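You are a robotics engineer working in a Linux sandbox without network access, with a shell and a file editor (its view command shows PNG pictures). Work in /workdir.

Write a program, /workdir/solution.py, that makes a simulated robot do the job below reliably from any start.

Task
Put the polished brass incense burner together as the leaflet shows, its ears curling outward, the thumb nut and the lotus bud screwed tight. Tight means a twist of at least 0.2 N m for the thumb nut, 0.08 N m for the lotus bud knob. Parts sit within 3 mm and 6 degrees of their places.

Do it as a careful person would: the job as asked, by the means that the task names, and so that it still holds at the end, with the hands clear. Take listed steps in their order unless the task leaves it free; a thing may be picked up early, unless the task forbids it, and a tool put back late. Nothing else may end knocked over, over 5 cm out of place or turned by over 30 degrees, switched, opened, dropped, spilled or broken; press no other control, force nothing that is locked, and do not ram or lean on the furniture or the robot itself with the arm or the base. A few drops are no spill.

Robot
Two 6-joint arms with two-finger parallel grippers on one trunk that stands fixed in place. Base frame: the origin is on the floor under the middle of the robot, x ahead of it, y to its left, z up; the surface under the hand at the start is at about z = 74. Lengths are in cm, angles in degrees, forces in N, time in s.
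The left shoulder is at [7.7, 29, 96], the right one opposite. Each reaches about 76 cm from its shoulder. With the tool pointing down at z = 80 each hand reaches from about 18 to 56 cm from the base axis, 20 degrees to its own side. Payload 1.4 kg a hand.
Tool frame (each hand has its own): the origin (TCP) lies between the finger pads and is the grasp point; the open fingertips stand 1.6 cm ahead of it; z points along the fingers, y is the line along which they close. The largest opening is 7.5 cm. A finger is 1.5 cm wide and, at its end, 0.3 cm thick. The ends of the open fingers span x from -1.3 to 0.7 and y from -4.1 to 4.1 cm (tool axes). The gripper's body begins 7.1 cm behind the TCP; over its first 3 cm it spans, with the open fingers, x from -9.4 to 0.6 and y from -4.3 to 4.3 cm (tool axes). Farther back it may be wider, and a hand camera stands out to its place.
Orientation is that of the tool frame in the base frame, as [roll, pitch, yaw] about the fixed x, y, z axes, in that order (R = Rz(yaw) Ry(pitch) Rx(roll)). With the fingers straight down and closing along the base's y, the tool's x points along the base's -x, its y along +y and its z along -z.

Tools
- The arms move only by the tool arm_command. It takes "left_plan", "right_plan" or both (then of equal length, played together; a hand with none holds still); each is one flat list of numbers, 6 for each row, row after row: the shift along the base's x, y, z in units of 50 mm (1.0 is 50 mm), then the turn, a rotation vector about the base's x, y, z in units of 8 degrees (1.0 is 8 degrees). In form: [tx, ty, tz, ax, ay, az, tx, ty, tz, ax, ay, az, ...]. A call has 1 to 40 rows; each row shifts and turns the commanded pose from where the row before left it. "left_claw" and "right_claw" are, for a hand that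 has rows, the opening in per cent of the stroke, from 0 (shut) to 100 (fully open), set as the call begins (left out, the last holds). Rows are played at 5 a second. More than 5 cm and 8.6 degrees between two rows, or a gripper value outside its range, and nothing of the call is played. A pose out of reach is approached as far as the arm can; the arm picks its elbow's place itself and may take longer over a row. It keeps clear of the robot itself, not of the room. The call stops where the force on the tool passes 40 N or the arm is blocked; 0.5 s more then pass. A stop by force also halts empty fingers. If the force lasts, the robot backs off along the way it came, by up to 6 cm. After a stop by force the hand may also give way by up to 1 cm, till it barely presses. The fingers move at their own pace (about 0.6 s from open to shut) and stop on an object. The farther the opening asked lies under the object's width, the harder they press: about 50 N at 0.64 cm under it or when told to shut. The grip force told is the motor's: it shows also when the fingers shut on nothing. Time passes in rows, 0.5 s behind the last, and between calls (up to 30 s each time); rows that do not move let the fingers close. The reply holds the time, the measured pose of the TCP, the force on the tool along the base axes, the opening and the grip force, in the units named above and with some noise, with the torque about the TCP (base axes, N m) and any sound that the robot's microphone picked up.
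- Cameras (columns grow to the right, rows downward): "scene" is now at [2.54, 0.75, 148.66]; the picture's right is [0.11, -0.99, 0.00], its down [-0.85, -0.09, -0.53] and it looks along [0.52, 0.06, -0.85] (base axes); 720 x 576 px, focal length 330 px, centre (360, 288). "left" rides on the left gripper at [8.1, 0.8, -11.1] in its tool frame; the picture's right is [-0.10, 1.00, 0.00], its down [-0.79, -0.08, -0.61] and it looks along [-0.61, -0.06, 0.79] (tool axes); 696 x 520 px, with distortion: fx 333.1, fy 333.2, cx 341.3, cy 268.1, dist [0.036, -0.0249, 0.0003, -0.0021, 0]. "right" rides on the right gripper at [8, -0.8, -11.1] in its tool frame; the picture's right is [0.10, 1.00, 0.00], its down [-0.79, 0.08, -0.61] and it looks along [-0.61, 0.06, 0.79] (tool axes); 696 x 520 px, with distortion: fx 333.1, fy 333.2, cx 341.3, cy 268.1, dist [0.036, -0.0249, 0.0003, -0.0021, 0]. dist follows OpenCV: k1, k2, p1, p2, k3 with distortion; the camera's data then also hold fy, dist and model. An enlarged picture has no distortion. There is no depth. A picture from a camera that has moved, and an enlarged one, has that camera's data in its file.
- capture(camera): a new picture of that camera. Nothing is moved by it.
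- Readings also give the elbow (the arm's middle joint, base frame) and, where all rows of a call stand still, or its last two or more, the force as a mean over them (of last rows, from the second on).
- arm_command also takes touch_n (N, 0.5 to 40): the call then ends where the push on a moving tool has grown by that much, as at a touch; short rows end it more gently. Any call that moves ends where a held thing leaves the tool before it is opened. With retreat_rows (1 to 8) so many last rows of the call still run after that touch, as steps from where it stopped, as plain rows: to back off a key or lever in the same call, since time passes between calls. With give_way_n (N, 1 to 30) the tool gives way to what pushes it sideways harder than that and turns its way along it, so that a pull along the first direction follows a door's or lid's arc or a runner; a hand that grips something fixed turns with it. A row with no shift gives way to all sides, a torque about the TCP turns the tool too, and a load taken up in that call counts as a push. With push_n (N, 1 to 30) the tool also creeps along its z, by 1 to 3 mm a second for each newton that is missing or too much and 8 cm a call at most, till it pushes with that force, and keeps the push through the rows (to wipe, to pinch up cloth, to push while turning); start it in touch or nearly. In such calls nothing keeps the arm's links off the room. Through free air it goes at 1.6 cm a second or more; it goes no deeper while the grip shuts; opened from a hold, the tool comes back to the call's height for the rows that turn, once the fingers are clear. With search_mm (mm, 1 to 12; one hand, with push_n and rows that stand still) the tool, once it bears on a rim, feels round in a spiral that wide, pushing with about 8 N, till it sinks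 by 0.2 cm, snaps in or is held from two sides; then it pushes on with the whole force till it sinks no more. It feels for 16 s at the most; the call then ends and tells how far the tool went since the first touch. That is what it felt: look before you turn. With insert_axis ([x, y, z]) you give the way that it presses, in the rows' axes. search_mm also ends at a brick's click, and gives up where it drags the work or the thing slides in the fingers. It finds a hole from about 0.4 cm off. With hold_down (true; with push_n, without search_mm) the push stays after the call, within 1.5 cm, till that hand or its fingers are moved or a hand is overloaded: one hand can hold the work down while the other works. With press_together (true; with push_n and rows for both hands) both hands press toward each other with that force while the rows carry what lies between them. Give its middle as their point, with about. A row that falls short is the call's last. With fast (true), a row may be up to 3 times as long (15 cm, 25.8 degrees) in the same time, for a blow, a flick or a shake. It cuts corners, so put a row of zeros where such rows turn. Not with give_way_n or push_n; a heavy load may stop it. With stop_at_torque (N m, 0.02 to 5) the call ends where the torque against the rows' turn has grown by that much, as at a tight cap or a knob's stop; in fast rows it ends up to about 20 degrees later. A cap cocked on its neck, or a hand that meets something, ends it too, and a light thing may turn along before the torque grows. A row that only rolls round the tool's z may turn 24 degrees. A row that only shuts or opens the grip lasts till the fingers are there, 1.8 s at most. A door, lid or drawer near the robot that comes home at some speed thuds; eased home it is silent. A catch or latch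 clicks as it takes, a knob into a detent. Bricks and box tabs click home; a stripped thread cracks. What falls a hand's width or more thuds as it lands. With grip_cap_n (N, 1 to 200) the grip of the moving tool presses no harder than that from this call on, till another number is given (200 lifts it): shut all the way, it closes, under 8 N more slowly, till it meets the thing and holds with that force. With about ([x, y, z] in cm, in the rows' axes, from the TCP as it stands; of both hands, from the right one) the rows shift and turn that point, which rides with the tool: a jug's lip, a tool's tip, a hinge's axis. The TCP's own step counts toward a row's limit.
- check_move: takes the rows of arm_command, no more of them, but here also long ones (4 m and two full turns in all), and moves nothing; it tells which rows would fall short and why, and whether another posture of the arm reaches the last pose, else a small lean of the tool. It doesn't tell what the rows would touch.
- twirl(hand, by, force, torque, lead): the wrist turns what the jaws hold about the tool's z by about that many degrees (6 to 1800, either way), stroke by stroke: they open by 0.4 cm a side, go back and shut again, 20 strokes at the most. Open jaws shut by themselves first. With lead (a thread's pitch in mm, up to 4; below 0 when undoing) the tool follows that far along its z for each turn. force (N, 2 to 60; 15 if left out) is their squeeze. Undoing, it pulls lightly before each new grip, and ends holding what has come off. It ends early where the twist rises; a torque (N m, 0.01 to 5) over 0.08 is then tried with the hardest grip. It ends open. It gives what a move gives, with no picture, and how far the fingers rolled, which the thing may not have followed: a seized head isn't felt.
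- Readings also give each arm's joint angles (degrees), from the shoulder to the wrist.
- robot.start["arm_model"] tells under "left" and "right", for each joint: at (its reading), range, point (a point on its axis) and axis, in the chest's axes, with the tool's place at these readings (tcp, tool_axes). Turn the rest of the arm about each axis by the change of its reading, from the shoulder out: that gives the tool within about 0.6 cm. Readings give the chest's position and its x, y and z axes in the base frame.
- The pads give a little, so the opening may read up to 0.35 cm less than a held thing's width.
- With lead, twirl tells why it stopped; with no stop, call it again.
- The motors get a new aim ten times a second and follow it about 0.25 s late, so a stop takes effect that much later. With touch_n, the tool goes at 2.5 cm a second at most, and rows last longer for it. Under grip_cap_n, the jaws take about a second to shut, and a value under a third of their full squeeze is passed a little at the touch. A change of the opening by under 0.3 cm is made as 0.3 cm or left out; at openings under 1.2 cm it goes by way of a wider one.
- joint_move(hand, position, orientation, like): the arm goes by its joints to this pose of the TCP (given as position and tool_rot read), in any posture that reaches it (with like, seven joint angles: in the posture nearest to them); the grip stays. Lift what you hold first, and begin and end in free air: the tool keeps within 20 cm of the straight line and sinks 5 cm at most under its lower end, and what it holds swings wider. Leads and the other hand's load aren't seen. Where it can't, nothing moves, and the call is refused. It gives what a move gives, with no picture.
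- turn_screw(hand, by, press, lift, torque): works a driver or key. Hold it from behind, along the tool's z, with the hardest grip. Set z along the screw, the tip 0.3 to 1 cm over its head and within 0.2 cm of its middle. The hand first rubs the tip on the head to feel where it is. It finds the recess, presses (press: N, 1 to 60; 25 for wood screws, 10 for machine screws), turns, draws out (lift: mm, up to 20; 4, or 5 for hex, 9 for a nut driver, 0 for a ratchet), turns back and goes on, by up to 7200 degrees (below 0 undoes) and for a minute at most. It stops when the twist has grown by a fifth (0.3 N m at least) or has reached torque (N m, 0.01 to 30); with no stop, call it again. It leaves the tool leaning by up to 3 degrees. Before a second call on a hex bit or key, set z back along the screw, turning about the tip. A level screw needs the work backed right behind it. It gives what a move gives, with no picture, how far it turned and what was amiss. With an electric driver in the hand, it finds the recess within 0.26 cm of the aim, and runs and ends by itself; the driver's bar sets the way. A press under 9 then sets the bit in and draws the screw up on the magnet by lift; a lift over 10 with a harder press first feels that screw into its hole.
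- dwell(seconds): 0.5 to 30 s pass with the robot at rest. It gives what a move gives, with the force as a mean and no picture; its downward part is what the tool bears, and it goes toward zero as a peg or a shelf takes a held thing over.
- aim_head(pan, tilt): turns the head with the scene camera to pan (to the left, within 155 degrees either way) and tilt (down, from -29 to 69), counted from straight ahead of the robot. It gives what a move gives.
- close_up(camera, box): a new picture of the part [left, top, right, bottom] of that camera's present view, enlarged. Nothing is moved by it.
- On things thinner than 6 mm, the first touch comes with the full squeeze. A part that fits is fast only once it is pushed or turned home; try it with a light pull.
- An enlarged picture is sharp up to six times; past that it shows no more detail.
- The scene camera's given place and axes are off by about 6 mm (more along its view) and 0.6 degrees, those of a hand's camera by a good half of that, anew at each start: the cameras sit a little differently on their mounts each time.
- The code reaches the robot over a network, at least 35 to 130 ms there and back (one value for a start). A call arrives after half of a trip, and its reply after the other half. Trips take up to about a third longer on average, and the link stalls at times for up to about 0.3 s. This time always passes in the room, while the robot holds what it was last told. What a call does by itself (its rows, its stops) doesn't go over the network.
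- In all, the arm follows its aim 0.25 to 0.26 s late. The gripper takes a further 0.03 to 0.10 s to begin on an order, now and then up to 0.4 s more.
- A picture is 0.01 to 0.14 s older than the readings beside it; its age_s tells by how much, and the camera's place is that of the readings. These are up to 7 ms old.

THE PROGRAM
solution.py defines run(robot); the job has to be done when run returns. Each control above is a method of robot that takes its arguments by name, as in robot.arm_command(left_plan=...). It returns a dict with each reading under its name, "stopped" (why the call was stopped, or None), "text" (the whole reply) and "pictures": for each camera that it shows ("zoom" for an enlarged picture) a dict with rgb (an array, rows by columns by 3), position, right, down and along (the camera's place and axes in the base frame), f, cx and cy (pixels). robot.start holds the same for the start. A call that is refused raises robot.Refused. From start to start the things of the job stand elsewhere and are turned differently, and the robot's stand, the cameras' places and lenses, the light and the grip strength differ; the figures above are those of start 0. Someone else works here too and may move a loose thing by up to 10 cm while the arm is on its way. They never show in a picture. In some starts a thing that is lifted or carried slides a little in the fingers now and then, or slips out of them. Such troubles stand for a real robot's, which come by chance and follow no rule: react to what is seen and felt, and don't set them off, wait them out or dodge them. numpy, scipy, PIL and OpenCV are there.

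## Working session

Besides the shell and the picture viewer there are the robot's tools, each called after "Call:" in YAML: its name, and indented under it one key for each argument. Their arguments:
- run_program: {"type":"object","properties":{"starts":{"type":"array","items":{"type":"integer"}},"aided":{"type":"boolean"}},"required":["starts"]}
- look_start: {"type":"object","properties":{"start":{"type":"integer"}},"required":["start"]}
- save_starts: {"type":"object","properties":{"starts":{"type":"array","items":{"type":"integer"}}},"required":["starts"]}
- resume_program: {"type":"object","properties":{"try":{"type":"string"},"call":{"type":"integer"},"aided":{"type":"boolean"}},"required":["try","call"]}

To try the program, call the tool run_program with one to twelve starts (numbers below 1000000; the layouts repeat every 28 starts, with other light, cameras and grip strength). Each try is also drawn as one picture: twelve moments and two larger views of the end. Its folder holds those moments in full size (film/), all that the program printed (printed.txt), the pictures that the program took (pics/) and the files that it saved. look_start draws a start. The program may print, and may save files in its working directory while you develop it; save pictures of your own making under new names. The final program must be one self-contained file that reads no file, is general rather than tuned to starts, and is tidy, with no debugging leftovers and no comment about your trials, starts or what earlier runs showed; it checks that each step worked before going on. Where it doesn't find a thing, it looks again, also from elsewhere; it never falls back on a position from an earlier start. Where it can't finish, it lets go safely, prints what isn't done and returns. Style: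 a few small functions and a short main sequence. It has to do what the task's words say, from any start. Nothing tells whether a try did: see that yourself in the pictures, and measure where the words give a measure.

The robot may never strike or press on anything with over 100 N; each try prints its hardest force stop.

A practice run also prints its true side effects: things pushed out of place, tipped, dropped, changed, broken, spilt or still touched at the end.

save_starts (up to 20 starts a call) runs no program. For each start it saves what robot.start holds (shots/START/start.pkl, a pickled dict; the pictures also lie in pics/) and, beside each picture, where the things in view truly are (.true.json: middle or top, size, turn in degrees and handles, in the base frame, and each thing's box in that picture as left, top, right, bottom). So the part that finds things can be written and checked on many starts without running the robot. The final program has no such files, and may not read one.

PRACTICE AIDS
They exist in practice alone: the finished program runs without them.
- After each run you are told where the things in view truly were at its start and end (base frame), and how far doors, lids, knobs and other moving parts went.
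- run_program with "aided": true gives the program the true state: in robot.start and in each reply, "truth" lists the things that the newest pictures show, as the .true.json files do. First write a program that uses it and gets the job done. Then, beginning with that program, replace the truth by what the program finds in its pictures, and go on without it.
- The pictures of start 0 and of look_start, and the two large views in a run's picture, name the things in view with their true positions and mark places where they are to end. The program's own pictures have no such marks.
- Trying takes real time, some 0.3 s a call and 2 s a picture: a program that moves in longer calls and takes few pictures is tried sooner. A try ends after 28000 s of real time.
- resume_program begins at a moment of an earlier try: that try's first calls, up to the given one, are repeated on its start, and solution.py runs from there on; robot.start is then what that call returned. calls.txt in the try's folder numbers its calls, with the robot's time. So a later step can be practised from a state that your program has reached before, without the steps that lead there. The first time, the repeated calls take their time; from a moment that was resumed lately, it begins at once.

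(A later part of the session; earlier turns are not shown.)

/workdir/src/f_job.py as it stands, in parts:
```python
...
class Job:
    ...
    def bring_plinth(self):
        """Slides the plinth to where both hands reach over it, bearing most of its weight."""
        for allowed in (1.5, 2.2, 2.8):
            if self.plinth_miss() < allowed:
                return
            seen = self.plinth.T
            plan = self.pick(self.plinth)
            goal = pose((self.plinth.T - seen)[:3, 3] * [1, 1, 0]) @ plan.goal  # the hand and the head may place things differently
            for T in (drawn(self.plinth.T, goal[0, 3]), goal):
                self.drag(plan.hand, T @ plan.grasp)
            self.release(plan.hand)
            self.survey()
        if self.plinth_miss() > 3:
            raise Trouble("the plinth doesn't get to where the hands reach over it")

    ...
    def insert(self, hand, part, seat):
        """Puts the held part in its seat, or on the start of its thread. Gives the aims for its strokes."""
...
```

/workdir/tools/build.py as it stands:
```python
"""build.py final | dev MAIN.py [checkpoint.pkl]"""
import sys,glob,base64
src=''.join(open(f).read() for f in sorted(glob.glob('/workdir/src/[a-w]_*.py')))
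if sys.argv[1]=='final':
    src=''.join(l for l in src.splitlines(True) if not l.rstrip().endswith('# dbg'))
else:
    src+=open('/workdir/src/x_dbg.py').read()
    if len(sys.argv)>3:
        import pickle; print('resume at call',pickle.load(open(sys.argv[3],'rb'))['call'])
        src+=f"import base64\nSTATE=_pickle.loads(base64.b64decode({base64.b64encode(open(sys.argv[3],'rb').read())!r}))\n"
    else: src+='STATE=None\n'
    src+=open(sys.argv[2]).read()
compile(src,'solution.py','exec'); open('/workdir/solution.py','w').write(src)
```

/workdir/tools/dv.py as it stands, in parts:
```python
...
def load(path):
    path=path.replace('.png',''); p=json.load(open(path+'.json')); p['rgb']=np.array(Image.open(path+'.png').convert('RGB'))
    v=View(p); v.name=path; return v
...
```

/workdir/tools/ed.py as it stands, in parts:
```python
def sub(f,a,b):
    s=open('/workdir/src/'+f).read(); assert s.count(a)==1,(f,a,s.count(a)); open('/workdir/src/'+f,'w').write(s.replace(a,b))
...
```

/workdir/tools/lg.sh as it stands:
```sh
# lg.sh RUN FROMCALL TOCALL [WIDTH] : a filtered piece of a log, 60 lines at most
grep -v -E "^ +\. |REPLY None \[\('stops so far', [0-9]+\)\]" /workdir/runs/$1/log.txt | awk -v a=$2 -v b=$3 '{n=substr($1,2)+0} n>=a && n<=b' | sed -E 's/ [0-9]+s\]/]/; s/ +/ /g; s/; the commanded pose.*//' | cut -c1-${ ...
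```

```bash
cd /workdir; python3 tools/build.py final; sh tools/lg.sh 062_start87 0 160 150; echo; sh tools/lg.sh 056_start87 0 62 150 | grep -v plan; echo; sh tools/lg.sh 062_start108 17 160 150 | grep -v plan
```

```text
[8] survey 68 [('plinth', [52.0, 19.0, 80.0, 1.0]), ('stem', [47.0, 50.0, 77.0, 1.0]), ('bowl', [59.0, 45.0, 78.0, 1.0]), ('thumb ', [52.0, -14.0, 76.
[9] calibrate left [ 0.01 -0.09 0.4 ]
[10] calibrate right [ 0.24 -0.43 -0.65]
[10] CHECKPOINT survey call 10
[10] plan plinth 1.2 left 0 use 0 [-15 53 53 70 9 65] [-60 47 66 58 1 4] [28. -8. 74.] [0. 0. 1.]
[13] look plinth 0.72 jump [ 0.7 2.17 -0.39 -3.35 0.01 3.1 ] part [52. 18.62 79.02] [-0. 0. 1.] 0.0 
[13] plan plinth 1.2 left 0 use 0 [-19 53 53 70 6 65] [-64 46 65 59 -3 3] [28. -8. 74.] [0. 0. 1.]
[15] look plinth 0.83 jump [-0.14 0.05 0.11 0.22 -0.32 0.06] part [52. 18.62 79.02] [0. 0. 1.] 0.0 
[17] grip plinth 0.68 52.2 [ 0.04 0.01 0.02 0.13 -0.17 0.08]
[20] drag [-0.06 -0.07 0.21 -0.95 -1.91 -0.06] [-0.95 0.56 0. ]
[23] drag [ 0.07 0.01 0.79 2.34 0.2 -0.04] [-0.04 -1.26 0. ]
[33] survey 61 [('plinth', [26.0, -8.0, 80.0, 1.0]), ('stem', [47.0, 50.0, 77.0, 1.0]), ('bowl', [59.0, 45.0, 78.0, 1.0]), ('thumb ', [52.0, -14.0, 76
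[33] CHECKPOINT plinth call 33
[33] end [-1.94 0.9 0. 0. 0. -1.13]

[8] survey 68 [('plinth', [52.0, 19.0, 80.0, 1.0]), ('stem', [47.0, 50.0, 77.0, 1.0]), ('bowl', [59.0, 45.0, 78.0, 1.0]), ('thumb ', [52.0, -14.0, 76.
[9] calibrate left [ 0.01 -0.09 0.4 ]
[10] calibrate right [ 0.24 -0.43 -0.66]
[10] CHECKPOINT survey call 10
[13] look plinth 0.74 jump [ 0.7 2.19 -0.38 -3.34 0.02 2.91] part [51.99 18.63 79.02] [-0. -0. 1.] -0.0 
[15] look plinth 0.85 jump [-0.16 0.03 0.11 0.22 -0.31 0.06] part [51.99 18.63 79.02] [ 0. -0. 1.] -0.0 
[17] grip plinth 0.68 51.7 [ 0.03 0.07 -0.17 0.04 -0.16 0.07]
[20] drag [ 0. -0.1 -0.09 -0.62 -0.76 -0.28] [-0.49 0.36 0. ]
[23] drag [ 0.03 0.25 0.56 2.36 0.2 -0.23] [-0.03 -1.21 0. ]
[33] survey 61 [('plinth', [26.0, -7.0, 80.0, 1.0]), ('stem', [47.0, 50.0, 77.0, 1.0]), ('bowl', [59.0, 45.0, 78.0, 1.0]), ('thumb ', [52.0, -14.0, 76
[36] look plinth 0.82 jump [ 0.74 1.77 -0.46 0.09 -2.37 0.95] part [26.33 -7.45 79.02] [ 0. -0. 1.] 0.0 
[38] look plinth 0.8 jump [-0.57 -0.21 0.02 0.6 -2.33 0.08] part [26.33 -7.45 79.02] [0. 0. 1.] 0.0 
[40] grip plinth 1.2 51.7 [ 0.02 0.07 -0.01 0.13 0.03 -0.18]
[43] drag [-0.09 0.02 0.18 -0.89 1.92 -0.64] [ 1.08 -0.03 0. ]
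[46] drag [ 0.06 0.04 0.32 1.59 0.32 -1.02] [ 0.37 -0.97 0. ]
[56] survey 59 [('plinth', [28.0, -8.0, 80.0, 1.0]), ('stem', [47.0, 50.0, 77.0, 1.0]), ('bowl', [59.0, 45.0, 78.0, 1.0]), ('thumb ', [52.0, -14.0, 76
[56] CHECKPOINT plinth call 56
[59] look stem 0.94 jump [ 2.12 0.68 0.22 1.77 -1.03 -2.85] part [47.1 50.45 76.79] [-0.03 -0.03 1. ] 0.02 
[61] look stem 0.93 jump [ 0.16 -0.01 -0.01 0.13 -0.04 0.43] part [47.09 50.46 76.79] [-0.03 -0.03 1. ] -0.018 

[17] look plinth 0.73 jump [ 0. 0.04 -0.03 0.18 0.1 -0.19] part [53.42 9.03 79.02] [-0. 0. 1.] -0.0 
[20] grip plinth 0.69 51.9 [ 0.02 0.09 0.13 -0.1 0.13 0.13]
[23] drag [-0.01 -0.12 0.56 -2. -2.57 0.6 ] [-1.32 0.99 0. ]
[26] REPLY stopped in row 15 (left hand): the arm was blocked
[26] TROUBLE the left arm was stopped in row 15 (left hand): the arm was blocked
[36] survey 60 [('plinth', [29.0, -6.0, 79.0, 1.0]), ('stem', [41.0, 38.0, 77.0, 1.0]), ('bowl', [54.0, 40.0, 79.0, 1.0]), ('thumb ', [48.0, -23.0, 76
[39] look plinth 0.8 jump [ 2.05 3.48 -0.65 2.3 4.13 -1.06] part [28.83 -5.6 79.02] [-0. -0. 1.] -0.0 
[42] look plinth 0.83 jump [ 0.02 0.35 0.32 -0.45 -1.23 -0.02] part [26.79 -9.08 79.02] [-0. -0. 1.] -0.0 
[44] look plinth 0.72 jump [ 0.16 -0.26 0.15 0.32 0.53 -0.01] part [26.79 -9.08 79.03] [ 0. -0. 1.] -0.0 
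[47] grip plinth 0.69 52.1 [-0.06 0.02 0.01 0.11 0.11 -0.05]
[50] drag [ 0.31 -0.13 0.41 -1.3 -1.3 0.06] [-0.83 0.21 0. ]
[53] drag [ 0.5 0.14 0.57 0.39 -2.18 0.12] [-1.34 -0.5 0. ]
[63] survey 61 [('plinth', [29.0, -8.0, 79.0, 1.0]), ('stem', [41.0, 38.0, 77.0, 1.0]), ('bowl', [54.0, 40.0, 79.0, 1.0]), ('thumb ', [48.0, -23.0, 76
[63] CHECKPOINT plinth call 63
[63] end [0.89 0.56 0. 0. 0. 0.21]
```

```bash
cd /workdir; python3 - <<'E'
import glob,pickle,numpy as np
out=[]
for f in sorted(glob.glob('runs/0[45]*_start*/ck_plinth.pkl')):
    T=pickle.load(open(f,'rb'))['parts'][0][0]
    done='together' in open(f.replace('ck_plinth.pkl','printed.txt')).read()
    d=T[:2,3]-[28.3,-8.5]
    out.append((round(float(np.hypot(*d)),1),f.split('/')[1],d.round(1).tolist(),done))
print(len(out)); print(sorted(out)[-14:])
E
```

```text
67
[(1.3, '047_start26', [-0.1, 1.3], True), (1.4, '048_start29', [0.9, 1.1], True), (1.4, '049_start60', [-1.1, 0.9], False), (1.4, '051_start72', [-1.3, -0.4], True), (1.4, '051_start73', [-0.7, 1.3], True), (1.4, '051_start76', [0.8, 1.1], True), (1.4, '056_start96', [0.4, 1.3], True), (1.5, '051_start80', [0.7, 1.4], True), (1.5, '059_start124', [-0.1, 1.4], True), (1.6, '048_start40', [1.5, 0.4], True), (1.7, '047_start49', [0.2, 1.7], True), (1.7, '051_start77', [0.6, 1.6], True), (1.9, '047_start27', [-0.5, 1.8], True), (1.9, '059_start117', [-0.1, 1.9], True)]
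```

```bash
cd /workdir; python3 - <<'E'
import sys; sys.path.insert(0,'tools')
from ed import sub
sub('f_job.py','for allowed in (1.5, 2.2, 2.8):','for allowed in (1.5, 1.8, 2.4):')
E
rm -rf src_v15_keep; cp -r src src_v16; python3 tools/build.py final; cp solution.py v/solution_final_v16.py; md5sum solution.py; awk 'length>135' solution.py; diff v/solution_final_v15.py solution.py
```

```text
156452401b6702f31e3f4bb6735d6d88  solution.py
1484c1484
<         for allowed in (1.5, 2.2, 2.8):
---
>         for allowed in (1.5, 1.8, 2.4):
1486a1487
>             seen = self.plinth.T
1488c1489,1490
<             for T in (drawn(self.plinth.T, plan.goal[0, 3]), plan.goal):
---
>             goal = pose((self.plinth.T - seen)[:3, 3] * [1, 1, 0]) @ plan.goal  # the hand and the head may place things differently
>             for T in (drawn(self.plinth.T, goal[0, 3]), goal):
```

Call:
run_program:
  starts: [114,115,116,145,146,119,120,121,150,123,152,125]

```text
start 114: the program ran to its end; ended at 1592 s after 536 calls; force stops 0; side effects: none; picture: runs/063_start114/film.png
truly, at the start (base frame, cm): brass plinth middle [52.8, 5.9, 79.0], turned -101.0 degrees; burner stem middle [37.3, 29.4, 76.4], turned 116.0 degrees; burner bowl middle [55.1, 31.6, 78.1], turned -93.0 degrees; burner ear middle [57.2, -10.1, 78.3], turned 90.0 degrees; burner ear middle [57.2, -19.9, 78.3], turned -90.0 degrees; pierced burner lid middle [47.0, -11.0, 77.6], turned -90.0 degrees; thumb nut middle [46.5, -32.4, 75.5], turned -25.0 degrees; lotus bud knob middle [44.6, -20.4, 76.1], turned 137.0 degrees; long red lacquer board middle [51.1, 31.8, 74.4], turned -93.0 degrees; square red lacquer board middle [51.0, -15.0, 75.3], turned -90.0 degrees
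truly, at the end (base frame, cm): brass plinth middle [28.9, -7.5, 79.0], turned -62.0 degrees; burner stem middle [28.9, -7.5, 78.2], turned 118.0 degrees; burner bowl middle [29.0, -7.5, 83.5], turned 119.0 degrees; burner ear middle [25.1, -0.4, 86.6], turned 119.0 degrees; burner ear middle [32.9, -14.7, 86.6], turned -61.0 degrees; pierced burner lid middle [29.1, -7.6, 88.9], turned -149.0 degrees; thumb nut middle [28.9, -7.5, 84.1], turned -75.0 degrees; lotus bud knob middle [29.1, -7.6, 92.9], turned -86.0 degrees; long red lacquer board middle [51.1, 31.8, 74.4], turned -93.0 degrees; square red lacquer board middle [50.9, -15.0, 75.3], turned -90.0 degrees
The incense burner is put together.

start 115: the program ran to its end; ended at 1560 s after 555 calls; force stops 0; side effects: none; picture: runs/063_start115/film.png
truly, at the start (base frame, cm): brass plinth middle [50.9, 17.2, 79.0], turned -81.0 degrees; burner stem middle [45.6, 47.6, 76.8], turned 18.0 degrees; burner bowl middle [57.5, 41.8, 78.1], turned -88.0 degrees; burner ear middle [57.2, -0.1, 78.3], turned 90.0 degrees; burner ear middle [57.2, -9.9, 78.3], turned -90.0 degrees; pierced burner lid middle [47.0, -1.0, 77.6], turned -90.0 degrees; thumb nut middle [50.1, -14.4, 76.3], turned 37.0 degrees; lotus bud knob middle [42.4, -10.4, 76.1], turned 44.0 degrees; long red lacquer board middle [53.5, 41.6, 74.4], turned -88.0 degrees; square red lacquer board middle [51.0, -5.0, 75.3], turned -90.0 degrees
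truly, at the end (base frame, cm): brass plinth middle [29.0, -8.0, 79.0], turned -64.0 degrees; burner stem middle [29.0, -8.0, 78.2], turned -63.0 degrees; burner bowl middle [29.0, -7.9, 83.5], turned -65.0 degrees; burner ear middle [25.6, -0.5, 86.6], turned 115.0 degrees; burner ear middle [32.5, -15.4, 86.6], turned -65.0 degrees; pierced burner lid middle [29.1, -8.0, 88.9], turned -146.0 degrees; thumb nut middle [29.0, -8.0, 84.1], turned -145.0 degrees; lotus bud knob middle [29.1, -8.0, 92.9], turned 104.0 degrees; long red lacquer board middle [53.5, 41.6, 74.4], turned -88.0 degrees
Trying again: the plinth is not where it was.
The incense burner is put together.

start 116: the program ran to its end; ended at 1430 s after 503 calls; force stops 0; side effects: none; picture: runs/063_start116/film.png
truly, at the start (base frame, cm): brass plinth middle [51.9, 15.0, 79.0], turned -76.0 degrees; burner stem middle [41.4, 39.0, 76.8], turned -12.0 degrees; burner bowl middle [56.0, 37.3, 78.1], turned -91.0 degrees; burner ear middle [58.1, -5.4, 78.3], turned 86.0 degrees; burner ear middle [57.4, -15.2, 78.3], turned -94.0 degrees; pierced burner lid middle [45.5, -7.6, 77.6], turned -159.0 degrees; thumb nut middle [51.1, -18.2, 76.3], turned 178.0 degrees; lotus bud knob middle [42.4, -19.2, 76.1], turned -33.0 degrees; square red lacquer board middle [51.6, -9.8, 75.3], turned -94.0 degrees; long red lacquer board middle [52.0, 37.4, 74.4], turned -91.0 degrees
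truly, at the end (base frame, cm): brass plinth middle [28.7, -8.3, 79.0], turned -63.0 degrees; burner stem middle [28.8, -8.3, 78.2], turned -64.0 degrees; burner bowl middle [28.8, -8.3, 83.5], turned 116.0 degrees; burner ear middle [25.2, -1.0, 86.6], turned 116.0 degrees; burner ear middle [32.4, -15.7, 86.6], turned -64.0 degrees; pierced burner lid middle [28.8, -8.3, 88.9], turned 131.0 degrees; thumb nut middle [28.7, -8.3, 84.1], turned -8.0 degrees; lotus bud knob middle [28.8, -8.3, 92.9], turned 128.0 degrees; long red lacquer board middle [52.0, 37.4, 74.4], turned -91.0 degrees
The incense burner is put together.

start 145: the program ran to its end; ended at 1723 s after 593 calls; force stops 0; side effects: none; picture: runs/063_start145/film.png
truly, at the start (base frame, cm): brass plinth middle [52.0, 7.9, 79.0], turned -77.0 degrees; burner stem middle [36.8, 36.2, 76.0], turned 172.0 degrees; burner bowl middle [56.2, 30.2, 78.1], turned -93.0 degrees; burner ear middle [57.3, -10.7, 78.3], turned 87.0 degrees; burner ear middle [56.8, -20.6, 78.3], turned -93.0 degrees; pierced burner lid middle [42.6, -9.1, 77.6], turned -126.0 degrees; thumb nut middle [52.9, -20.1, 76.3], turned 123.0 degrees; lotus bud knob middle [45.0, -20.5, 76.1], turned 33.0 degrees; long red lacquer board middle [52.2, 30.5, 74.4], turned -93.0 degrees; square red lacquer board middle [50.8, -15.3, 75.3], turned -93.0 degrees
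truly, at the end (base frame, cm): brass plinth middle [26.8, -7.9, 79.0], turned -64.0 degrees; burner stem middle [26.8, -7.9, 78.2], turned 116.0 degrees; burner bowl middle [26.7, -7.9, 83.5], turned -65.0 degrees; burner ear middle [23.3, -0.5, 86.6], turned 115.0 degrees; burner ear middle [30.3, -15.3, 86.6], turned -65.0 degrees; pierced burner lid middle [26.8, -7.9, 88.9], turned 171.0 degrees; thumb nut middle [26.8, -7.9, 84.1], turned 19.0 degrees; lotus bud knob middle [26.8, -7.9, 92.9], turned 50.0 degrees; long red lacquer board middle [52.2, 30.5, 74.4], turned -93.0 degrees
Trying again: the left arm was stopped in row 12 (left hand): the held thing left the tool; the commanded pose is now the measured one.
Trying again: the right arm was stopped in row 12 (right hand): the held thing left the tool; the commanded pose is now the measured one.
Trying again: the lotus bud is not where it was.
The incense burner is put together.

start 146: the program ran to its end; ended at 1634 s after 528 calls; force stops 0; side effects: none; picture: runs/063_start146/film.png
truly, at the start (base frame, cm): brass plinth middle [51.2, 2.9, 79.0], turned -80.0 degrees; burner stem middle [42.1, 22.7, 76.8], turned -162.0 degrees; burner bowl middle [61.4, 28.6, 78.1], turned 1.0 degrees; burner ear middle [57.2, -20.1, 78.3], turned 90.0 degrees; burner ear middle [57.2, -29.9, 78.3], turned -90.0 degrees; pierced burner lid middle [43.0, -22.7, 77.6], turned -87.0 degrees; thumb nut middle [50.5, -32.5, 76.3], turned -90.0 degrees; lotus bud knob middle [46.0, -35.0, 76.1], turned 168.0 degrees; long red lacquer board middle [52.2, 23.7, 74.4], turned -88.0 degrees; square red lacquer board middle [51.0, -25.0, 75.3], turned -90.0 degrees
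truly, at the end (base frame, cm): brass plinth middle [27.3, -8.6, 79.0], turned -65.0 degrees; burner stem middle [27.3, -8.5, 78.2], turned 115.0 degrees; burner bowl middle [27.3, -8.6, 83.5], turned -65.0 degrees; burner ear middle [23.8, -1.2, 86.6], turned 115.0 degrees; burner ear middle [30.7, -16.0, 86.6], turned -65.0 degrees; pierced burner lid middle [27.2, -8.7, 88.9], turned -180.0 degrees; thumb nut middle [27.3, -8.6, 84.1], turned 130.0 degrees; lotus bud knob middle [27.2, -8.7, 92.9], turned -94.0 degrees; square red lacquer board middle [51.0, -25.0, 75.3], turned -90.0 degrees; long red lacquer board middle [52.2, 23.7, 74.4], turned -88.0 degrees
The incense burner is put together.

start 119: the program ran to its end; ended at 1443 s after 500 calls; force stops 0; side effects: none; picture: runs/063_start119/film.png
truly, at the start (base frame, cm): brass plinth middle [51.9, 15.0, 79.0], turned -78.0 degrees; burner stem middle [43.4, 41.5, 76.8], turned 32.0 degrees; burner bowl middle [64.3, 44.4, 77.8], turned -167.0 degrees; burner ear middle [59.4, -6.0, 78.3], turned 89.0 degrees; burner ear middle [59.3, -15.8, 78.3], turned -91.0 degrees; pierced burner lid middle [49.2, -6.8, 77.6], turned -91.0 degrees; thumb nut middle [54.0, -17.6, 76.3], turned -47.0 degrees; lotus bud knob middle [47.9, -16.2, 76.1], turned -125.0 degrees; long red lacquer board middle [51.7, 37.8, 74.4], turned -88.0 degrees; square red lacquer board middle [53.2, -10.9, 75.3], turned -91.0 degrees
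truly, at the end (base frame, cm): brass plinth middle [28.7, -9.0, 79.0], turned -65.0 degrees; burner stem middle [28.8, -8.9, 78.2], turned -65.0 degrees; burner bowl middle [28.7, -9.0, 83.5], turned 115.0 degrees; burner ear middle [25.3, -1.6, 86.6], turned 115.0 degrees; burner ear middle [32.1, -16.4, 86.6], turned -65.0 degrees; pierced burner lid middle [28.8, -8.9, 88.9], turned 154.0 degrees; thumb nut middle [28.7, -9.0, 84.1], turned -55.0 degrees; lotus bud knob middle [28.8, -8.9, 92.9], turned -117.0 degrees; long red lacquer board middle [51.7, 37.8, 74.4], turned -88.0 degrees
The incense burner is put together.

start 120: the program ran to its end; ended at 1581 s after 549 calls; force stops 0; side effects: none; picture: runs/063_start120/film.png
truly, at the start (base frame, cm): brass plinth middle [52.5, 2.8, 79.0], turned -111.0 degrees; burner stem middle [40.5, 32.6, 76.8], turned -5.0 degrees; burner bowl middle [54.2, 34.3, 78.1], turned 9.0 degrees; burner ear middle [57.4, -14.7, 78.3], turned 92.0 degrees; burner ear middle [57.7, -24.6, 78.3], turned -88.0 degrees; pierced burner lid middle [41.7, -14.7, 77.6], turned 151.0 degrees; thumb nut middle [45.5, -28.3, 76.3], turned -33.0 degrees; lotus bud knob middle [51.7, -20.7, 76.2], turned 86.0 degrees; long red lacquer board middle [49.3, 26.7, 74.4], turned -81.0 degrees; square red lacquer board middle [51.3, -19.8, 75.3], turned -88.0 degrees
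truly, at the end (base frame, cm): brass plinth middle [28.0, -7.2, 79.0], turned -62.0 degrees; burner stem middle [28.0, -7.1, 78.2], turned -62.0 degrees; burner bowl middle [27.9, -7.2, 83.5], turned -62.0 degrees; burner ear middle [24.1, 0.1, 86.6], turned 118.0 degrees; burner ear middle [31.7, -14.4, 86.6], turned -62.0 degrees; pierced burner lid middle [28.0, -7.2, 88.9], turned 103.0 degrees; thumb nut middle [28.0, -7.2, 84.1], turned 83.0 degrees; lotus bud knob middle [28.0, -7.2, 92.9], turned 80.0 degrees; long red lacquer board middle [49.3, 26.7, 74.4], turned -81.0 degrees; square red lacquer board middle [51.3, -19.8, 75.3], turned -88.0 degrees
Trying again: the right arm was stopped in row 10 (right hand): the held thing left the tool; the commanded pose is now the measured one.
Trying again: the lotus bud is not in the fingers.
The incense burner is put together.

start 121: the program ran to its end; ended at 1701 s after 564 calls; force stops 0; side effects: none; picture: runs/063_start121/film.png
truly, at the start (base frame, cm): brass plinth middle [53.6, 8.9, 79.0], turned -93.0 degrees; burner stem middle [41.7, 32.5, 76.8], turned -135.0 degrees; burner bowl middle [59.0, 26.7, 78.1], turned -87.0 degrees; burner ear middle [57.2, -10.1, 78.3], turned 90.0 degrees; burner ear middle [57.2, -19.9, 78.3], turned -90.0 degrees; pierced burner lid middle [42.2, -11.5, 77.6], turned -34.0 degrees; thumb nut middle [50.8, -21.1, 76.3], turned 180.0 degrees; lotus bud knob middle [53.4, -13.8, 76.1], turned -7.0 degrees; long red lacquer board middle [52.0, 32.5, 74.4], turned -90.0 degrees; square red lacquer board middle [51.0, -15.0, 75.3], turned -90.0 degrees
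truly, at the end (base frame, cm): brass plinth middle [27.2, -6.9, 79.0], turned -63.0 degrees; burner stem middle [27.2, -6.8, 78.2], turned 116.0 degrees; burner bowl middle [27.1, -6.8, 83.5], turned -64.0 degrees; burner ear middle [23.5, 0.5, 86.6], turned 116.0 degrees; burner ear middle [30.8, -14.2, 86.6], turned -64.0 degrees; pierced burner lid middle [27.3, -6.9, 88.9], turned -150.0 degrees; thumb nut middle [27.2, -6.9, 84.1], turned -130.0 degrees; lotus bud knob middle [27.3, -6.9, 92.9], turned -107.0 degrees; long red lacquer board middle [52.0, 32.5, 74.4], turned -90.0 degrees; square red lacquer board middle [51.0, -15.0, 75.3], turned -90.0 degrees
Trying again: the lotus bud is not seen where it should be.
The incense burner is put together.

start 150: the program ran to its end; ended at 1489 s after 518 calls; force stops 0; side effects: none; picture: runs/063_start150/film.png
truly, at the start (base frame, cm): brass plinth middle [53.6, 13.4, 79.0], turned -94.0 degrees; burner stem middle [41.0, 37.1, 76.8], turned 158.0 degrees; burner bowl middle [56.5, 36.3, 78.1], turned -96.0 degrees; burner ear middle [57.2, -5.1, 78.3], turned 90.0 degrees; burner ear middle [57.2, -14.9, 78.3], turned -90.0 degrees; pierced burner lid middle [40.3, -5.7, 77.6], turned 174.0 degrees; thumb nut middle [52.4, -20.0, 76.3], turned -96.0 degrees; lotus bud knob middle [44.9, -20.4, 76.1], turned 176.0 degrees; long red lacquer board middle [49.9, 37.3, 74.4], turned -90.0 degrees; square red lacquer board middle [51.0, -10.0, 75.3], turned -90.0 degrees; incense burner leaflet middle [76.2, 7.4, 87.3], turned -90.0 degrees
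truly, at the end (base frame, cm): brass plinth middle [28.6, -6.8, 79.0], turned -64.0 degrees; burner stem middle [28.6, -6.7, 78.2], turned 115.0 degrees; burner bowl middle [28.6, -6.8, 83.5], turned -66.0 degrees; burner ear middle [25.2, 0.7, 86.6], turned 114.0 degrees; burner ear middle [32.0, -14.2, 86.6], turned -66.0 degrees; pierced burner lid middle [28.6, -6.8, 88.9], turned -96.0 degrees; thumb nut middle [28.6, -6.8, 84.1], turned 89.0 degrees; lotus bud knob middle [28.6, -6.8, 92.9], turned 94.0 degrees; long red lacquer board middle [49.9, 37.3, 74.4], turned -90.0 degrees
Trying again: the left arm was stopped in row 33 (left hand): the arm was blocked; the commanded pose is now the measured one.
The incense burner is put together.

start 123: the program ran to its end; ended at 1486 s after 506 calls; force stops 0; side effects: none; picture: runs/063_start123/film.png
truly, at the start (base frame, cm): brass plinth middle [53.9, 2.4, 79.0], turned -82.0 degrees; burner stem middle [41.5, 33.7, 76.8], turned -73.0 degrees; burner bowl middle [55.8, 31.0, 78.1], turned -85.0 degrees; burner ear middle [57.2, -15.1, 78.3], turned 90.0 degrees; burner ear middle [57.2, -24.9, 78.3], turned -90.0 degrees; pierced burner lid middle [47.0, -16.0, 77.6], turned -90.0 degrees; thumb nut middle [51.9, -29.8, 76.3], turned -55.0 degrees; lotus bud knob middle [44.1, -24.2, 76.1], turned -13.0 degrees; long red lacquer board middle [51.2, 28.8, 74.4], turned -98.0 degrees; square red lacquer board middle [51.0, -20.0, 75.3], turned -90.0 degrees
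truly, at the end (base frame, cm): brass plinth middle [28.4, -8.9, 79.0], turned -64.0 degrees; burner stem middle [28.4, -8.9, 78.2], turned -64.0 degrees; burner bowl middle [28.4, -8.9, 83.5], turned -64.0 degrees; burner ear middle [24.9, -1.5, 86.6], turned 116.0 degrees; burner ear middle [32.0, -16.3, 86.6], turned -64.0 degrees; pierced burner lid middle [28.5, -9.0, 88.9], turned -148.0 degrees; thumb nut middle [28.4, -8.9, 84.1], turned 111.0 degrees; lotus bud knob middle [28.5, -9.0, 92.9], turned 18.0 degrees; long red lacquer board middle [51.2, 28.8, 74.4], turned -98.0 degrees; square red lacquer board middle [50.9, -19.9, 75.3], turned -90.0 degrees
Trying again: the left arm was stopped in row 16 (left hand): the arm was blocked; the commanded pose is now the measured one.
The incense burner is put together.

start 152: the program ran to its end; ended at 1648 s after 551 calls; force stops 0; side effects: none; picture: runs/063_start152/film.png
truly, at the start (base frame, cm): brass plinth middle [51.3, 17.4, 79.0], turned -89.0 degrees; burner stem middle [38.6, 38.7, 76.5], turned -109.0 degrees; burner bowl middle [55.4, 40.8, 78.1], turned -85.0 degrees; burner ear middle [57.3, -4.7, 78.3], turned 88.0 degrees; burner ear middle [57.0, -14.5, 78.3], turned -92.0 degrees; pierced burner lid middle [48.6, -4.1, 77.6], turned -109.0 degrees; thumb nut middle [49.8, -13.6, 76.3], turned -163.0 degrees; lotus bud knob middle [42.0, -16.5, 76.1], turned -1.0 degrees; long red lacquer board middle [52.0, 37.5, 74.4], turned -90.0 degrees; square red lacquer board middle [51.0, -9.4, 75.3], turned -92.0 degrees
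truly, at the end (base frame, cm): brass plinth middle [28.0, -8.1, 79.0], turned -64.0 degrees; burner stem middle [28.0, -8.1, 78.2], turned 116.0 degrees; burner bowl middle [28.0, -8.0, 83.5], turned -64.0 degrees; burner ear middle [24.4, -0.7, 86.6], turned 116.0 degrees; burner ear middle [31.7, -15.4, 86.6], turned -64.0 degrees; pierced burner lid middle [28.1, -8.1, 88.9], turned 179.0 degrees; thumb nut middle [28.0, -8.1, 84.1], turned 32.0 degrees; lotus bud knob middle [28.1, -8.1, 92.9], turned 119.0 degrees; long red lacquer board middle [52.0, 37.5, 74.4], turned -90.0 degrees
The incense burner is put together.

start 125: the program ran to its end; ended at 1346 s after 473 calls; force stops 0; side effects: none; picture: runs/063_start125/film.png
truly, at the start (base frame, cm): brass plinth middle [53.3, 14.8, 79.0], turned -67.0 degrees; burner stem middle [35.0, 37.1, 76.0], turned -56.0 degrees; burner bowl middle [55.0, 44.7, 78.1], turned 29.0 degrees; burner ear middle [57.2, -5.1, 78.3], turned 90.0 degrees; burner ear middle [57.2, -14.9, 78.3], turned -90.0 degrees; pierced burner lid middle [49.2, -4.9, 77.6], turned -157.0 degrees; thumb nut middle [51.6, -16.4, 76.3], turned -138.0 degrees; lotus bud knob middle [44.2, -17.5, 76.8], turned -90.0 degrees; long red lacquer board middle [52.5, 39.0, 74.4], turned -91.0 degrees
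truly, at the end (base frame, cm): brass plinth middle [26.7, -9.8, 79.0], turned -65.0 degrees; burner stem middle [26.6, -9.8, 78.2], turned -65.0 degrees; burner bowl middle [26.7, -9.8, 83.5], turned -65.0 degrees; burner ear middle [23.2, -2.4, 86.6], turned 115.0 degrees; burner ear middle [30.1, -17.2, 86.6], turned -65.0 degrees; pierced burner lid middle [26.7, -9.8, 88.9], turned 90.0 degrees; thumb nut middle [26.7, -9.8, 84.1], turned -155.0 degrees; lotus bud knob middle [26.7, -9.8, 92.9], turned -121.0 degrees; long red lacquer board middle [52.5, 39.0, 74.4], turned -91.0 degrees
The incense burner is put together.
```

View /workdir/runs/063_start120/film.png

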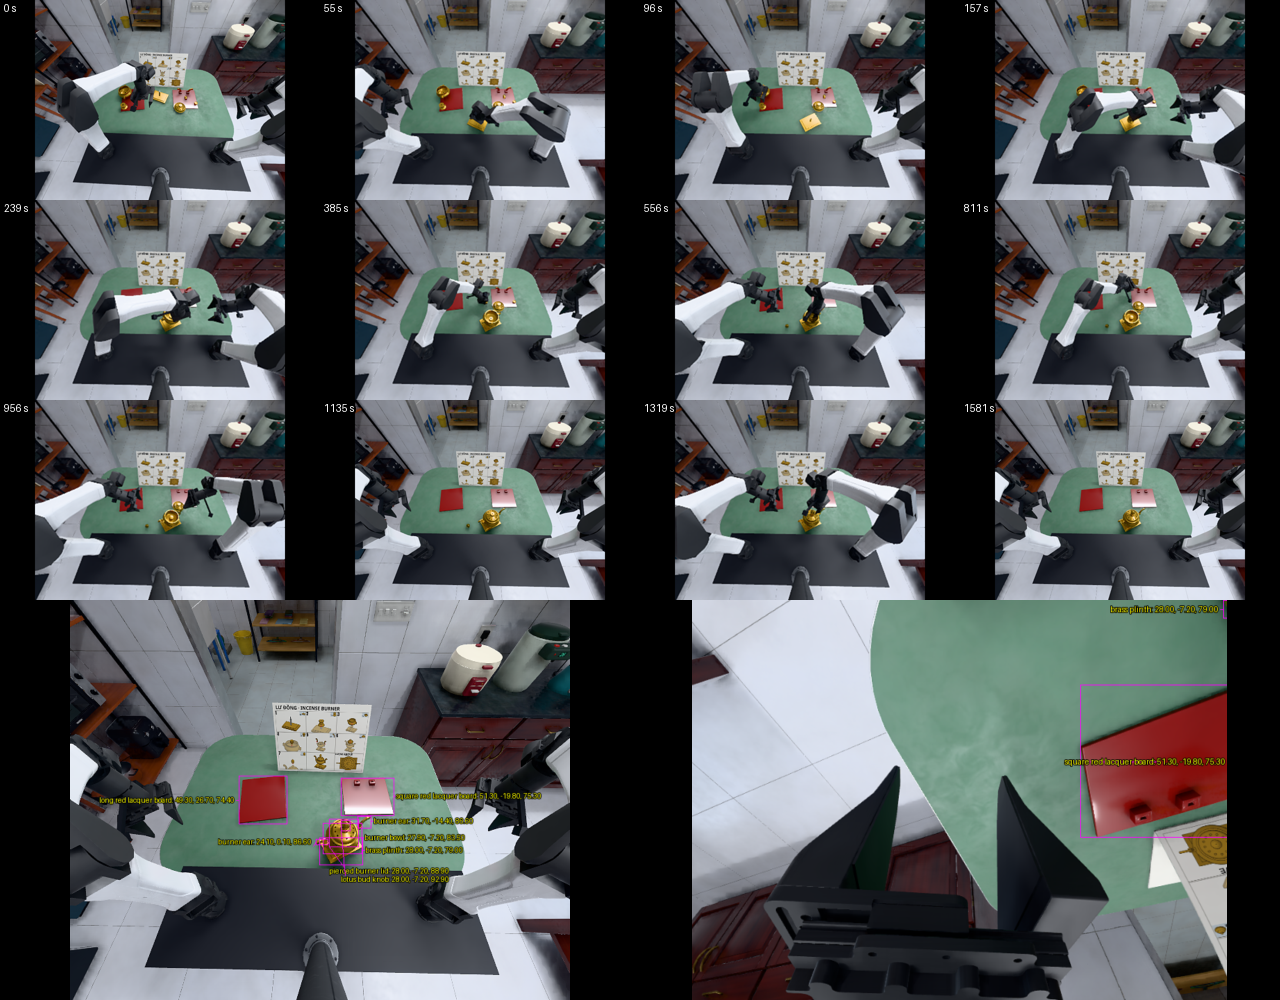

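```bash
cd /workdir; grep -ih -o -E "crack[a-z]*|thud[a-z]*|click[a-z]*" runs/05[169]_start*/log.txt | sort | uniq -c; for r in runs/059_start*; do echo "== $r"; awk '/stroke/{a[++n]=$0} /CHECKPOINT (thumb|lotus)/{for(i=n-2;i<=n;i++) print a[i]; n=0}' $r/log.txt | sed -E 's/^\[[0-9]+ [0-9]+s\] +stroke //' | awk '{printf "%s° tz%s | ", $2, $8} END{print ""}'; done; grep -h -m3 "REPLY stopped.*torque" runs/059_start100/log.txt | cut -c1-260
```

```text
== runs/059_start100
107° tz-0.04] | 18° tz-0.13] | 7° tz-0.14] | 103° tz0.04] | 27° tz-0.06] | 7° tz-0.07] | 
== runs/059_start103
104° tz-0.06] | 18° tz-0.06] | 7° tz-0.3] | 89° tz0.04] | 21° tz-0.05] | 36° tz-0.01] | 
== runs/059_start105
104° tz0.01] | 19° tz-0.17] | 13° tz-0.06] | 96° tz0.0] | 22° tz-0.07] | 16° tz-0.07] | 
== runs/059_start110
19° tz-0.14] | 17° tz-0.11] | 14° tz-0.06] | 94° tz-0.01] | 23° tz-0.09] | 4° tz-0.08] | 
== runs/059_start117
104° tz-0.04] | 21° tz-0.07] | 20° tz-0.07] | 96° tz0.02] | 22° tz-0.09] | 14° tz-0.06] | 
== runs/059_start118
110° tz-0.05] | 21° tz-0.14] | 14° tz-0.01] | 102° tz0.02] | 27° tz-0.04] | 4° tz0.03] | 
== runs/059_start122
103° tz0.0] | 18° tz-0.12] | 7° tz-0.15] | 96° tz0.01] | 25° tz0.08] | 23° tz0.0] | 
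== runs/059_start124
109° tz-0.06] | 17° tz-0.1] | 4° tz-0.08] | 104° tz-0.02] | 18° tz-0.1] | 17° tz-0.05] | 
[261 819s] REPLY stopped in row 16 (right hand): the torque grew by the amount asked; the commanded pose is now the measured one [('stopped in row 16 (right hand)', 'the torque grew by the amount asked; the commanded pose is now the measured one')]
[268 830s] REPLY stopped in row 3 (right hand): the torque grew by the amount asked; the commanded pose is now the measured one [('stopped in row 3 (right hand)', 'the torque grew by the amount asked; the commanded pose is now the measured one')]
[275 841s] REPLY stopped in row 4 (right hand): the torque grew by the amount asked; the commanded pose is now the measured one [('stopped in row 4 (right hand)', 'the torque grew by the amount asked; the commanded pose is now the measured one')]
```

Call:
run_program:
  starts: [128,131,133,138,136,137]

```text
start 128: the program ran to its end; ended at 1433 s after 515 calls; force stops 0; side effects: none; picture: runs/064_start128/film.png
truly, at the start (base frame, cm): brass plinth middle [51.2, 16.1, 79.0], turned -90.0 degrees; burner stem middle [35.6, 49.9, 76.0], turned -164.0 degrees; burner bowl middle [54.5, 45.7, 78.1], turned -71.0 degrees; burner ear middle [57.6, 0.0, 78.3], turned 90.0 degrees; burner ear middle [57.6, -9.9, 78.3], turned -90.0 degrees; pierced burner lid middle [43.2, -1.0, 77.6], turned 102.0 degrees; thumb nut middle [54.1, -12.2, 76.3], turned 3.0 degrees; lotus bud knob middle [44.6, -12.5, 76.8], turned -90.0 degrees; long red lacquer board middle [53.1, 41.5, 74.4], turned -89.0 degrees; square red lacquer board middle [51.4, -5.0, 75.3], turned -90.0 degrees
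truly, at the end (base frame, cm): brass plinth middle [29.4, -9.4, 79.0], turned -61.0 degrees; burner stem middle [29.4, -9.4, 78.2], turned 118.0 degrees; burner bowl middle [29.4, -9.4, 83.5], turned -60.0 degrees; burner ear middle [25.4, -2.3, 86.6], turned 120.0 degrees; burner ear middle [33.4, -16.5, 86.6], turned -60.0 degrees; pierced burner lid middle [29.5, -9.4, 88.9], turned 38.0 degrees; thumb nut middle [29.4, -9.4, 84.1], turned 81.0 degrees; lotus bud knob middle [29.5, -9.4, 92.9], turned -86.0 degrees; long red lacquer board middle [53.1, 41.5, 74.4], turned -89.0 degrees
Trying again: the plinth is not where it was.
The incense burner is put together.

start 131: the program ran to its end; ended at 1396 s after 531 calls; force stops 0; side effects: none; picture: runs/064_start131/film.png
truly, at the start (base frame, cm): brass plinth middle [50.3, 7.6, 79.0], turned -91.0 degrees; burner stem middle [43.8, 30.6, 76.8], turned -91.0 degrees; burner bowl middle [58.7, 42.6, 78.1], turned 69.0 degrees; burner ear middle [57.2, -10.1, 78.3], turned 90.0 degrees; burner ear middle [57.2, -19.9, 78.3], turned -90.0 degrees; pierced burner lid middle [47.0, -11.0, 77.6], turned -90.0 degrees; thumb nut middle [47.2, -19.8, 76.3], turned -43.0 degrees; lotus bud knob middle [41.9, -19.8, 76.1], turned -86.0 degrees; long red lacquer board middle [51.0, 33.5, 74.4], turned -91.0 degrees; square red lacquer board middle [51.0, -15.0, 75.3], turned -90.0 degrees
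truly, at the end (base frame, cm): brass plinth middle [27.7, -7.1, 79.0], turned -66.0 degrees; burner stem middle [27.7, -7.0, 78.2], turned 114.0 degrees; burner bowl middle [27.8, -7.0, 83.5], turned 114.0 degrees; burner ear middle [24.4, 0.4, 86.6], turned 114.0 degrees; burner ear middle [31.1, -14.4, 86.6], turned -66.0 degrees; pierced burner lid middle [27.9, -7.0, 88.9], turned -103.0 degrees; thumb nut middle [27.7, -7.1, 84.1], turned 56.0 degrees; lotus bud knob middle [26.7, 2.3, 75.3], turned 82.0 degrees; long red lacquer board middle [51.0, 33.5, 74.4], turned -91.0 degrees
Trying again: the plinth is not where it was.
Trying again: the left arm was stopped in row 21 (left hand): the held thing left the tool; the commanded pose is now the measured one.
Trying again: the lotus bud can't be reached.
Trying again: the lotus bud can't be reached.
Trying again: the lotus bud can't be reached.
Trying again: the lotus bud can't be reached.
Trying again: the lotus bud can't be reached.
Trying again: the lotus bud can't be reached.
Trying again: the lotus bud can't be reached.
Trying again: the lotus bud can't be reached.
Trying again: the lotus bud can't be reached.
Trying again: the lotus bud can't be reached.
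Trying again: the lotus bud can't be reached.
Trying again: the lotus bud can't be reached.
Trying again: the lotus bud can't be reached.
Trying again: the lotus bud can't be reached.
Not in place: lotus bud.

start 133: the program ran to its end; ended at 1412 s after 497 calls; force stops 0; side effects: none; picture: runs/064_start133/film.png
truly, at the start (base frame, cm): brass plinth middle [51.0, 5.3, 79.0], turned -83.0 degrees; burner stem middle [41.3, 36.9, 76.6], turned 127.0 degrees; burner bowl middle [57.6, 33.3, 78.1], turned -90.0 degrees; burner ear middle [57.2, -10.1, 78.3], turned 90.0 degrees; burner ear middle [57.2, -19.9, 78.3], turned -90.0 degrees; pierced burner lid middle [47.0, -11.0, 77.6], turned -90.0 degrees; thumb nut middle [50.5, -22.5, 76.3], turned -90.0 degrees; lotus bud knob middle [39.1, -23.9, 75.3], turned -170.0 degrees
truly, at the end (base frame, cm): brass plinth middle [28.7, -6.1, 79.0], turned -63.0 degrees; burner stem middle [28.6, -6.1, 78.2], turned 118.0 degrees; burner bowl middle [28.7, -6.1, 83.5], turned 116.0 degrees; burner ear middle [25.1, 1.2, 86.6], turned 116.0 degrees; burner ear middle [32.3, -13.5, 86.6], turned -64.0 degrees; pierced burner lid middle [28.7, -6.2, 88.9], turned -160.0 degrees; thumb nut middle [28.7, -6.1, 84.1], turned -79.0 degrees; lotus bud knob middle [28.7, -6.2, 92.9], turned 114.0 degrees; long red lacquer board middle [53.6, 33.3, 74.4], turned -90.0 degrees
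The incense burner is put together.

start 138: the program ran to its end; ended at 1490 s after 532 calls; force stops 0; side effects: none; picture: runs/064_start138/film.png
truly, at the start (base frame, cm): brass plinth middle [50.6, 7.4, 79.0], turned -90.0 degrees; burner stem middle [40.8, 31.0, 76.8], turned -132.0 degrees; burner bowl middle [56.0, 34.0, 78.1], turned 94.0 degrees; burner ear middle [57.2, -10.1, 78.3], turned 90.0 degrees; burner ear middle [57.2, -19.9, 78.3], turned -90.0 degrees; pierced burner lid middle [43.1, -11.1, 77.6], turned -165.0 degrees; thumb nut middle [45.0, -24.6, 76.3], turned 176.0 degrees; lotus bud knob middle [52.8, -9.5, 76.1], turned -155.0 degrees; long red lacquer board middle [51.9, 32.6, 74.4], turned -91.0 degrees; square red lacquer board middle [51.0, -15.0, 75.3], turned -90.0 degrees
truly, at the end (base frame, cm): brass plinth middle [27.1, -6.1, 79.0], turned -66.0 degrees; burner stem middle [27.1, -6.0, 78.2], turned 114.0 degrees; burner bowl middle [27.1, -6.1, 83.5], turned 113.0 degrees; burner ear middle [23.9, 1.4, 86.6], turned 113.0 degrees; burner ear middle [30.2, -13.7, 86.6], turned -67.0 degrees; pierced burner lid middle [27.1, -6.2, 88.9], turned 101.0 degrees; thumb nut middle [27.1, -6.1, 84.1], turned -79.0 degrees; lotus bud knob middle [27.1, -6.2, 92.9], turned 100.0 degrees; long red lacquer board middle [51.9, 32.6, 74.4], turned -91.0 degrees; square red lacquer board middle [51.1, -15.1, 75.3], turned -90.0 degrees
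Trying again: the plinth is not where it was.
The incense burner is put together.

start 136: the program ran to its end; ended at 1744 s after 610 calls; force stops 0; side effects: none; picture: runs/064_start136/film.png
truly, at the start (base frame, cm): brass plinth middle [51.8, 8.4, 79.0], turned -75.0 degrees; burner stem middle [39.2, 37.2, 76.8], turned -174.0 degrees; burner bowl middle [52.4, 39.8, 78.1], turned -3.0 degrees; burner ear middle [57.2, -10.1, 78.3], turned 90.0 degrees; burner ear middle [57.2, -19.9, 78.3], turned -90.0 degrees; pierced burner lid middle [45.5, -12.3, 77.6], turned 34.0 degrees; thumb nut middle [46.3, -22.9, 76.3], turned 74.0 degrees; lotus bud knob middle [39.5, -22.4, 75.4], turned 160.0 degrees; long red lacquer board middle [50.3, 31.8, 74.4], turned -87.0 degrees; square red lacquer board middle [51.0, -15.0, 75.3], turned -90.0 degrees
truly, at the end (base frame, cm): brass plinth middle [29.0, -7.1, 79.0], turned -64.0 degrees; burner stem middle [29.0, -7.0, 78.2], turned 116.0 degrees; burner bowl middle [29.0, -7.1, 83.5], turned -64.0 degrees; burner ear middle [25.4, 0.3, 86.6], turned 116.0 degrees; burner ear middle [32.5, -14.5, 86.6], turned -64.0 degrees; pierced burner lid middle [29.1, -7.1, 88.9], turned -86.0 degrees; thumb nut middle [29.0, -7.1, 84.1], turned 131.0 degrees; lotus bud knob middle [29.1, -7.1, 92.9], turned 136.0 degrees; long red lacquer board middle [50.3, 31.8, 74.4], turned -87.0 degrees; square red lacquer board middle [51.0, -14.9, 75.3], turned -90.0 degrees
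Trying again: the left arm was stopped in row 10 (left hand): the held thing left the tool; the commanded pose is now the measured one.
Trying again: the thumb nut is not where it was.
Trying again: the right arm was stopped in row 10 (right hand): the held thing left the tool; the commanded pose is now the measured one.
Trying again: the right arm was stopped in row 11 (right hand): the held thing left the tool; the commanded pose is now the measured one.
The incense burner is put together.

start 137: the program ran to its end; ended at 1618 s after 545 calls; force stops 0; side effects: none; picture: runs/064_start137/film.png
truly, at the start (base frame, cm): brass plinth middle [51.3, 1.3, 79.0], turned -97.0 degrees; burner stem middle [45.0, 20.9, 76.8], turned 90.0 degrees; burner bowl middle [57.6, 29.6, 78.1], turned 178.0 degrees; burner ear middle [57.2, -20.1, 78.3], turned 90.0 degrees; burner ear middle [57.2, -29.9, 78.3], turned -90.0 degrees; pierced burner lid middle [43.9, -21.1, 77.6], turned 83.0 degrees; thumb nut middle [53.7, -27.3, 76.3], turned -47.0 degrees; lotus bud knob middle [48.6, -32.1, 76.1], turned 177.0 degrees; long red lacquer board middle [51.0, 23.3, 74.4], turned -93.0 degrees; square red lacquer board middle [51.0, -25.0, 75.3], turned -90.0 degrees
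truly, at the end (base frame, cm): brass plinth middle [28.7, -8.2, 79.0], turned -65.0 degrees; burner stem middle [28.7, -8.3, 78.2], turned 116.0 degrees; burner bowl middle [28.8, -8.3, 83.5], turned 114.0 degrees; burner ear middle [25.4, -0.8, 86.6], turned 114.0 degrees; burner ear middle [32.1, -15.7, 86.6], turned -66.0 degrees; pierced burner lid middle [28.9, -8.3, 88.9], turned 46.0 degrees; thumb nut middle [28.7, -8.2, 84.1], turned 81.0 degrees; lotus bud knob middle [28.9, -8.3, 92.9], turned -173.0 degrees; long red lacquer board middle [51.0, 23.3, 74.4], turned -93.0 degrees; square red lacquer board middle [50.9, -24.9, 75.3], turned -90.0 degrees
Trying again: the plinth is not where it was.
The incense burner is put together.
```

```bash
cd /workdir; md5sum solution.py; grep -n -i -E "dbg|open\(|pickle|truth|aided|trial|earlier run|start [0-9]|TODO|imwrite" solution.py; sed -n 1,24p solution.py
```

```text
156452401b6702f31e3f4bb6735d6d88  solution.py
"""Puts the brass incense burner together with two soft arms and their cameras.

Every part is known by its shape. Its pose comes from matching the shape's edges to pictures, first of the head camera
and then of the hand cameras, which also tell where the hands truly are. Lengths are in cm, poses are 4 x 4 matrices.
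"""
from collections import namedtuple
from itertools import chain, product

import cv2
import numpy as np
from scipy.spatial import cKDTree
from scipy.spatial.transform import Rotation as Rot

X, Y, Z = np.eye(3)
DOWN = np.diag([-1.0, 1.0, -1.0])


def pose(place=(0, 0, 0), rotation=np.eye(3)):
    T = np.eye(4)
    T[:3, :3], T[:3, 3] = rotation, place
    return T


def turn(axis, degrees):
```

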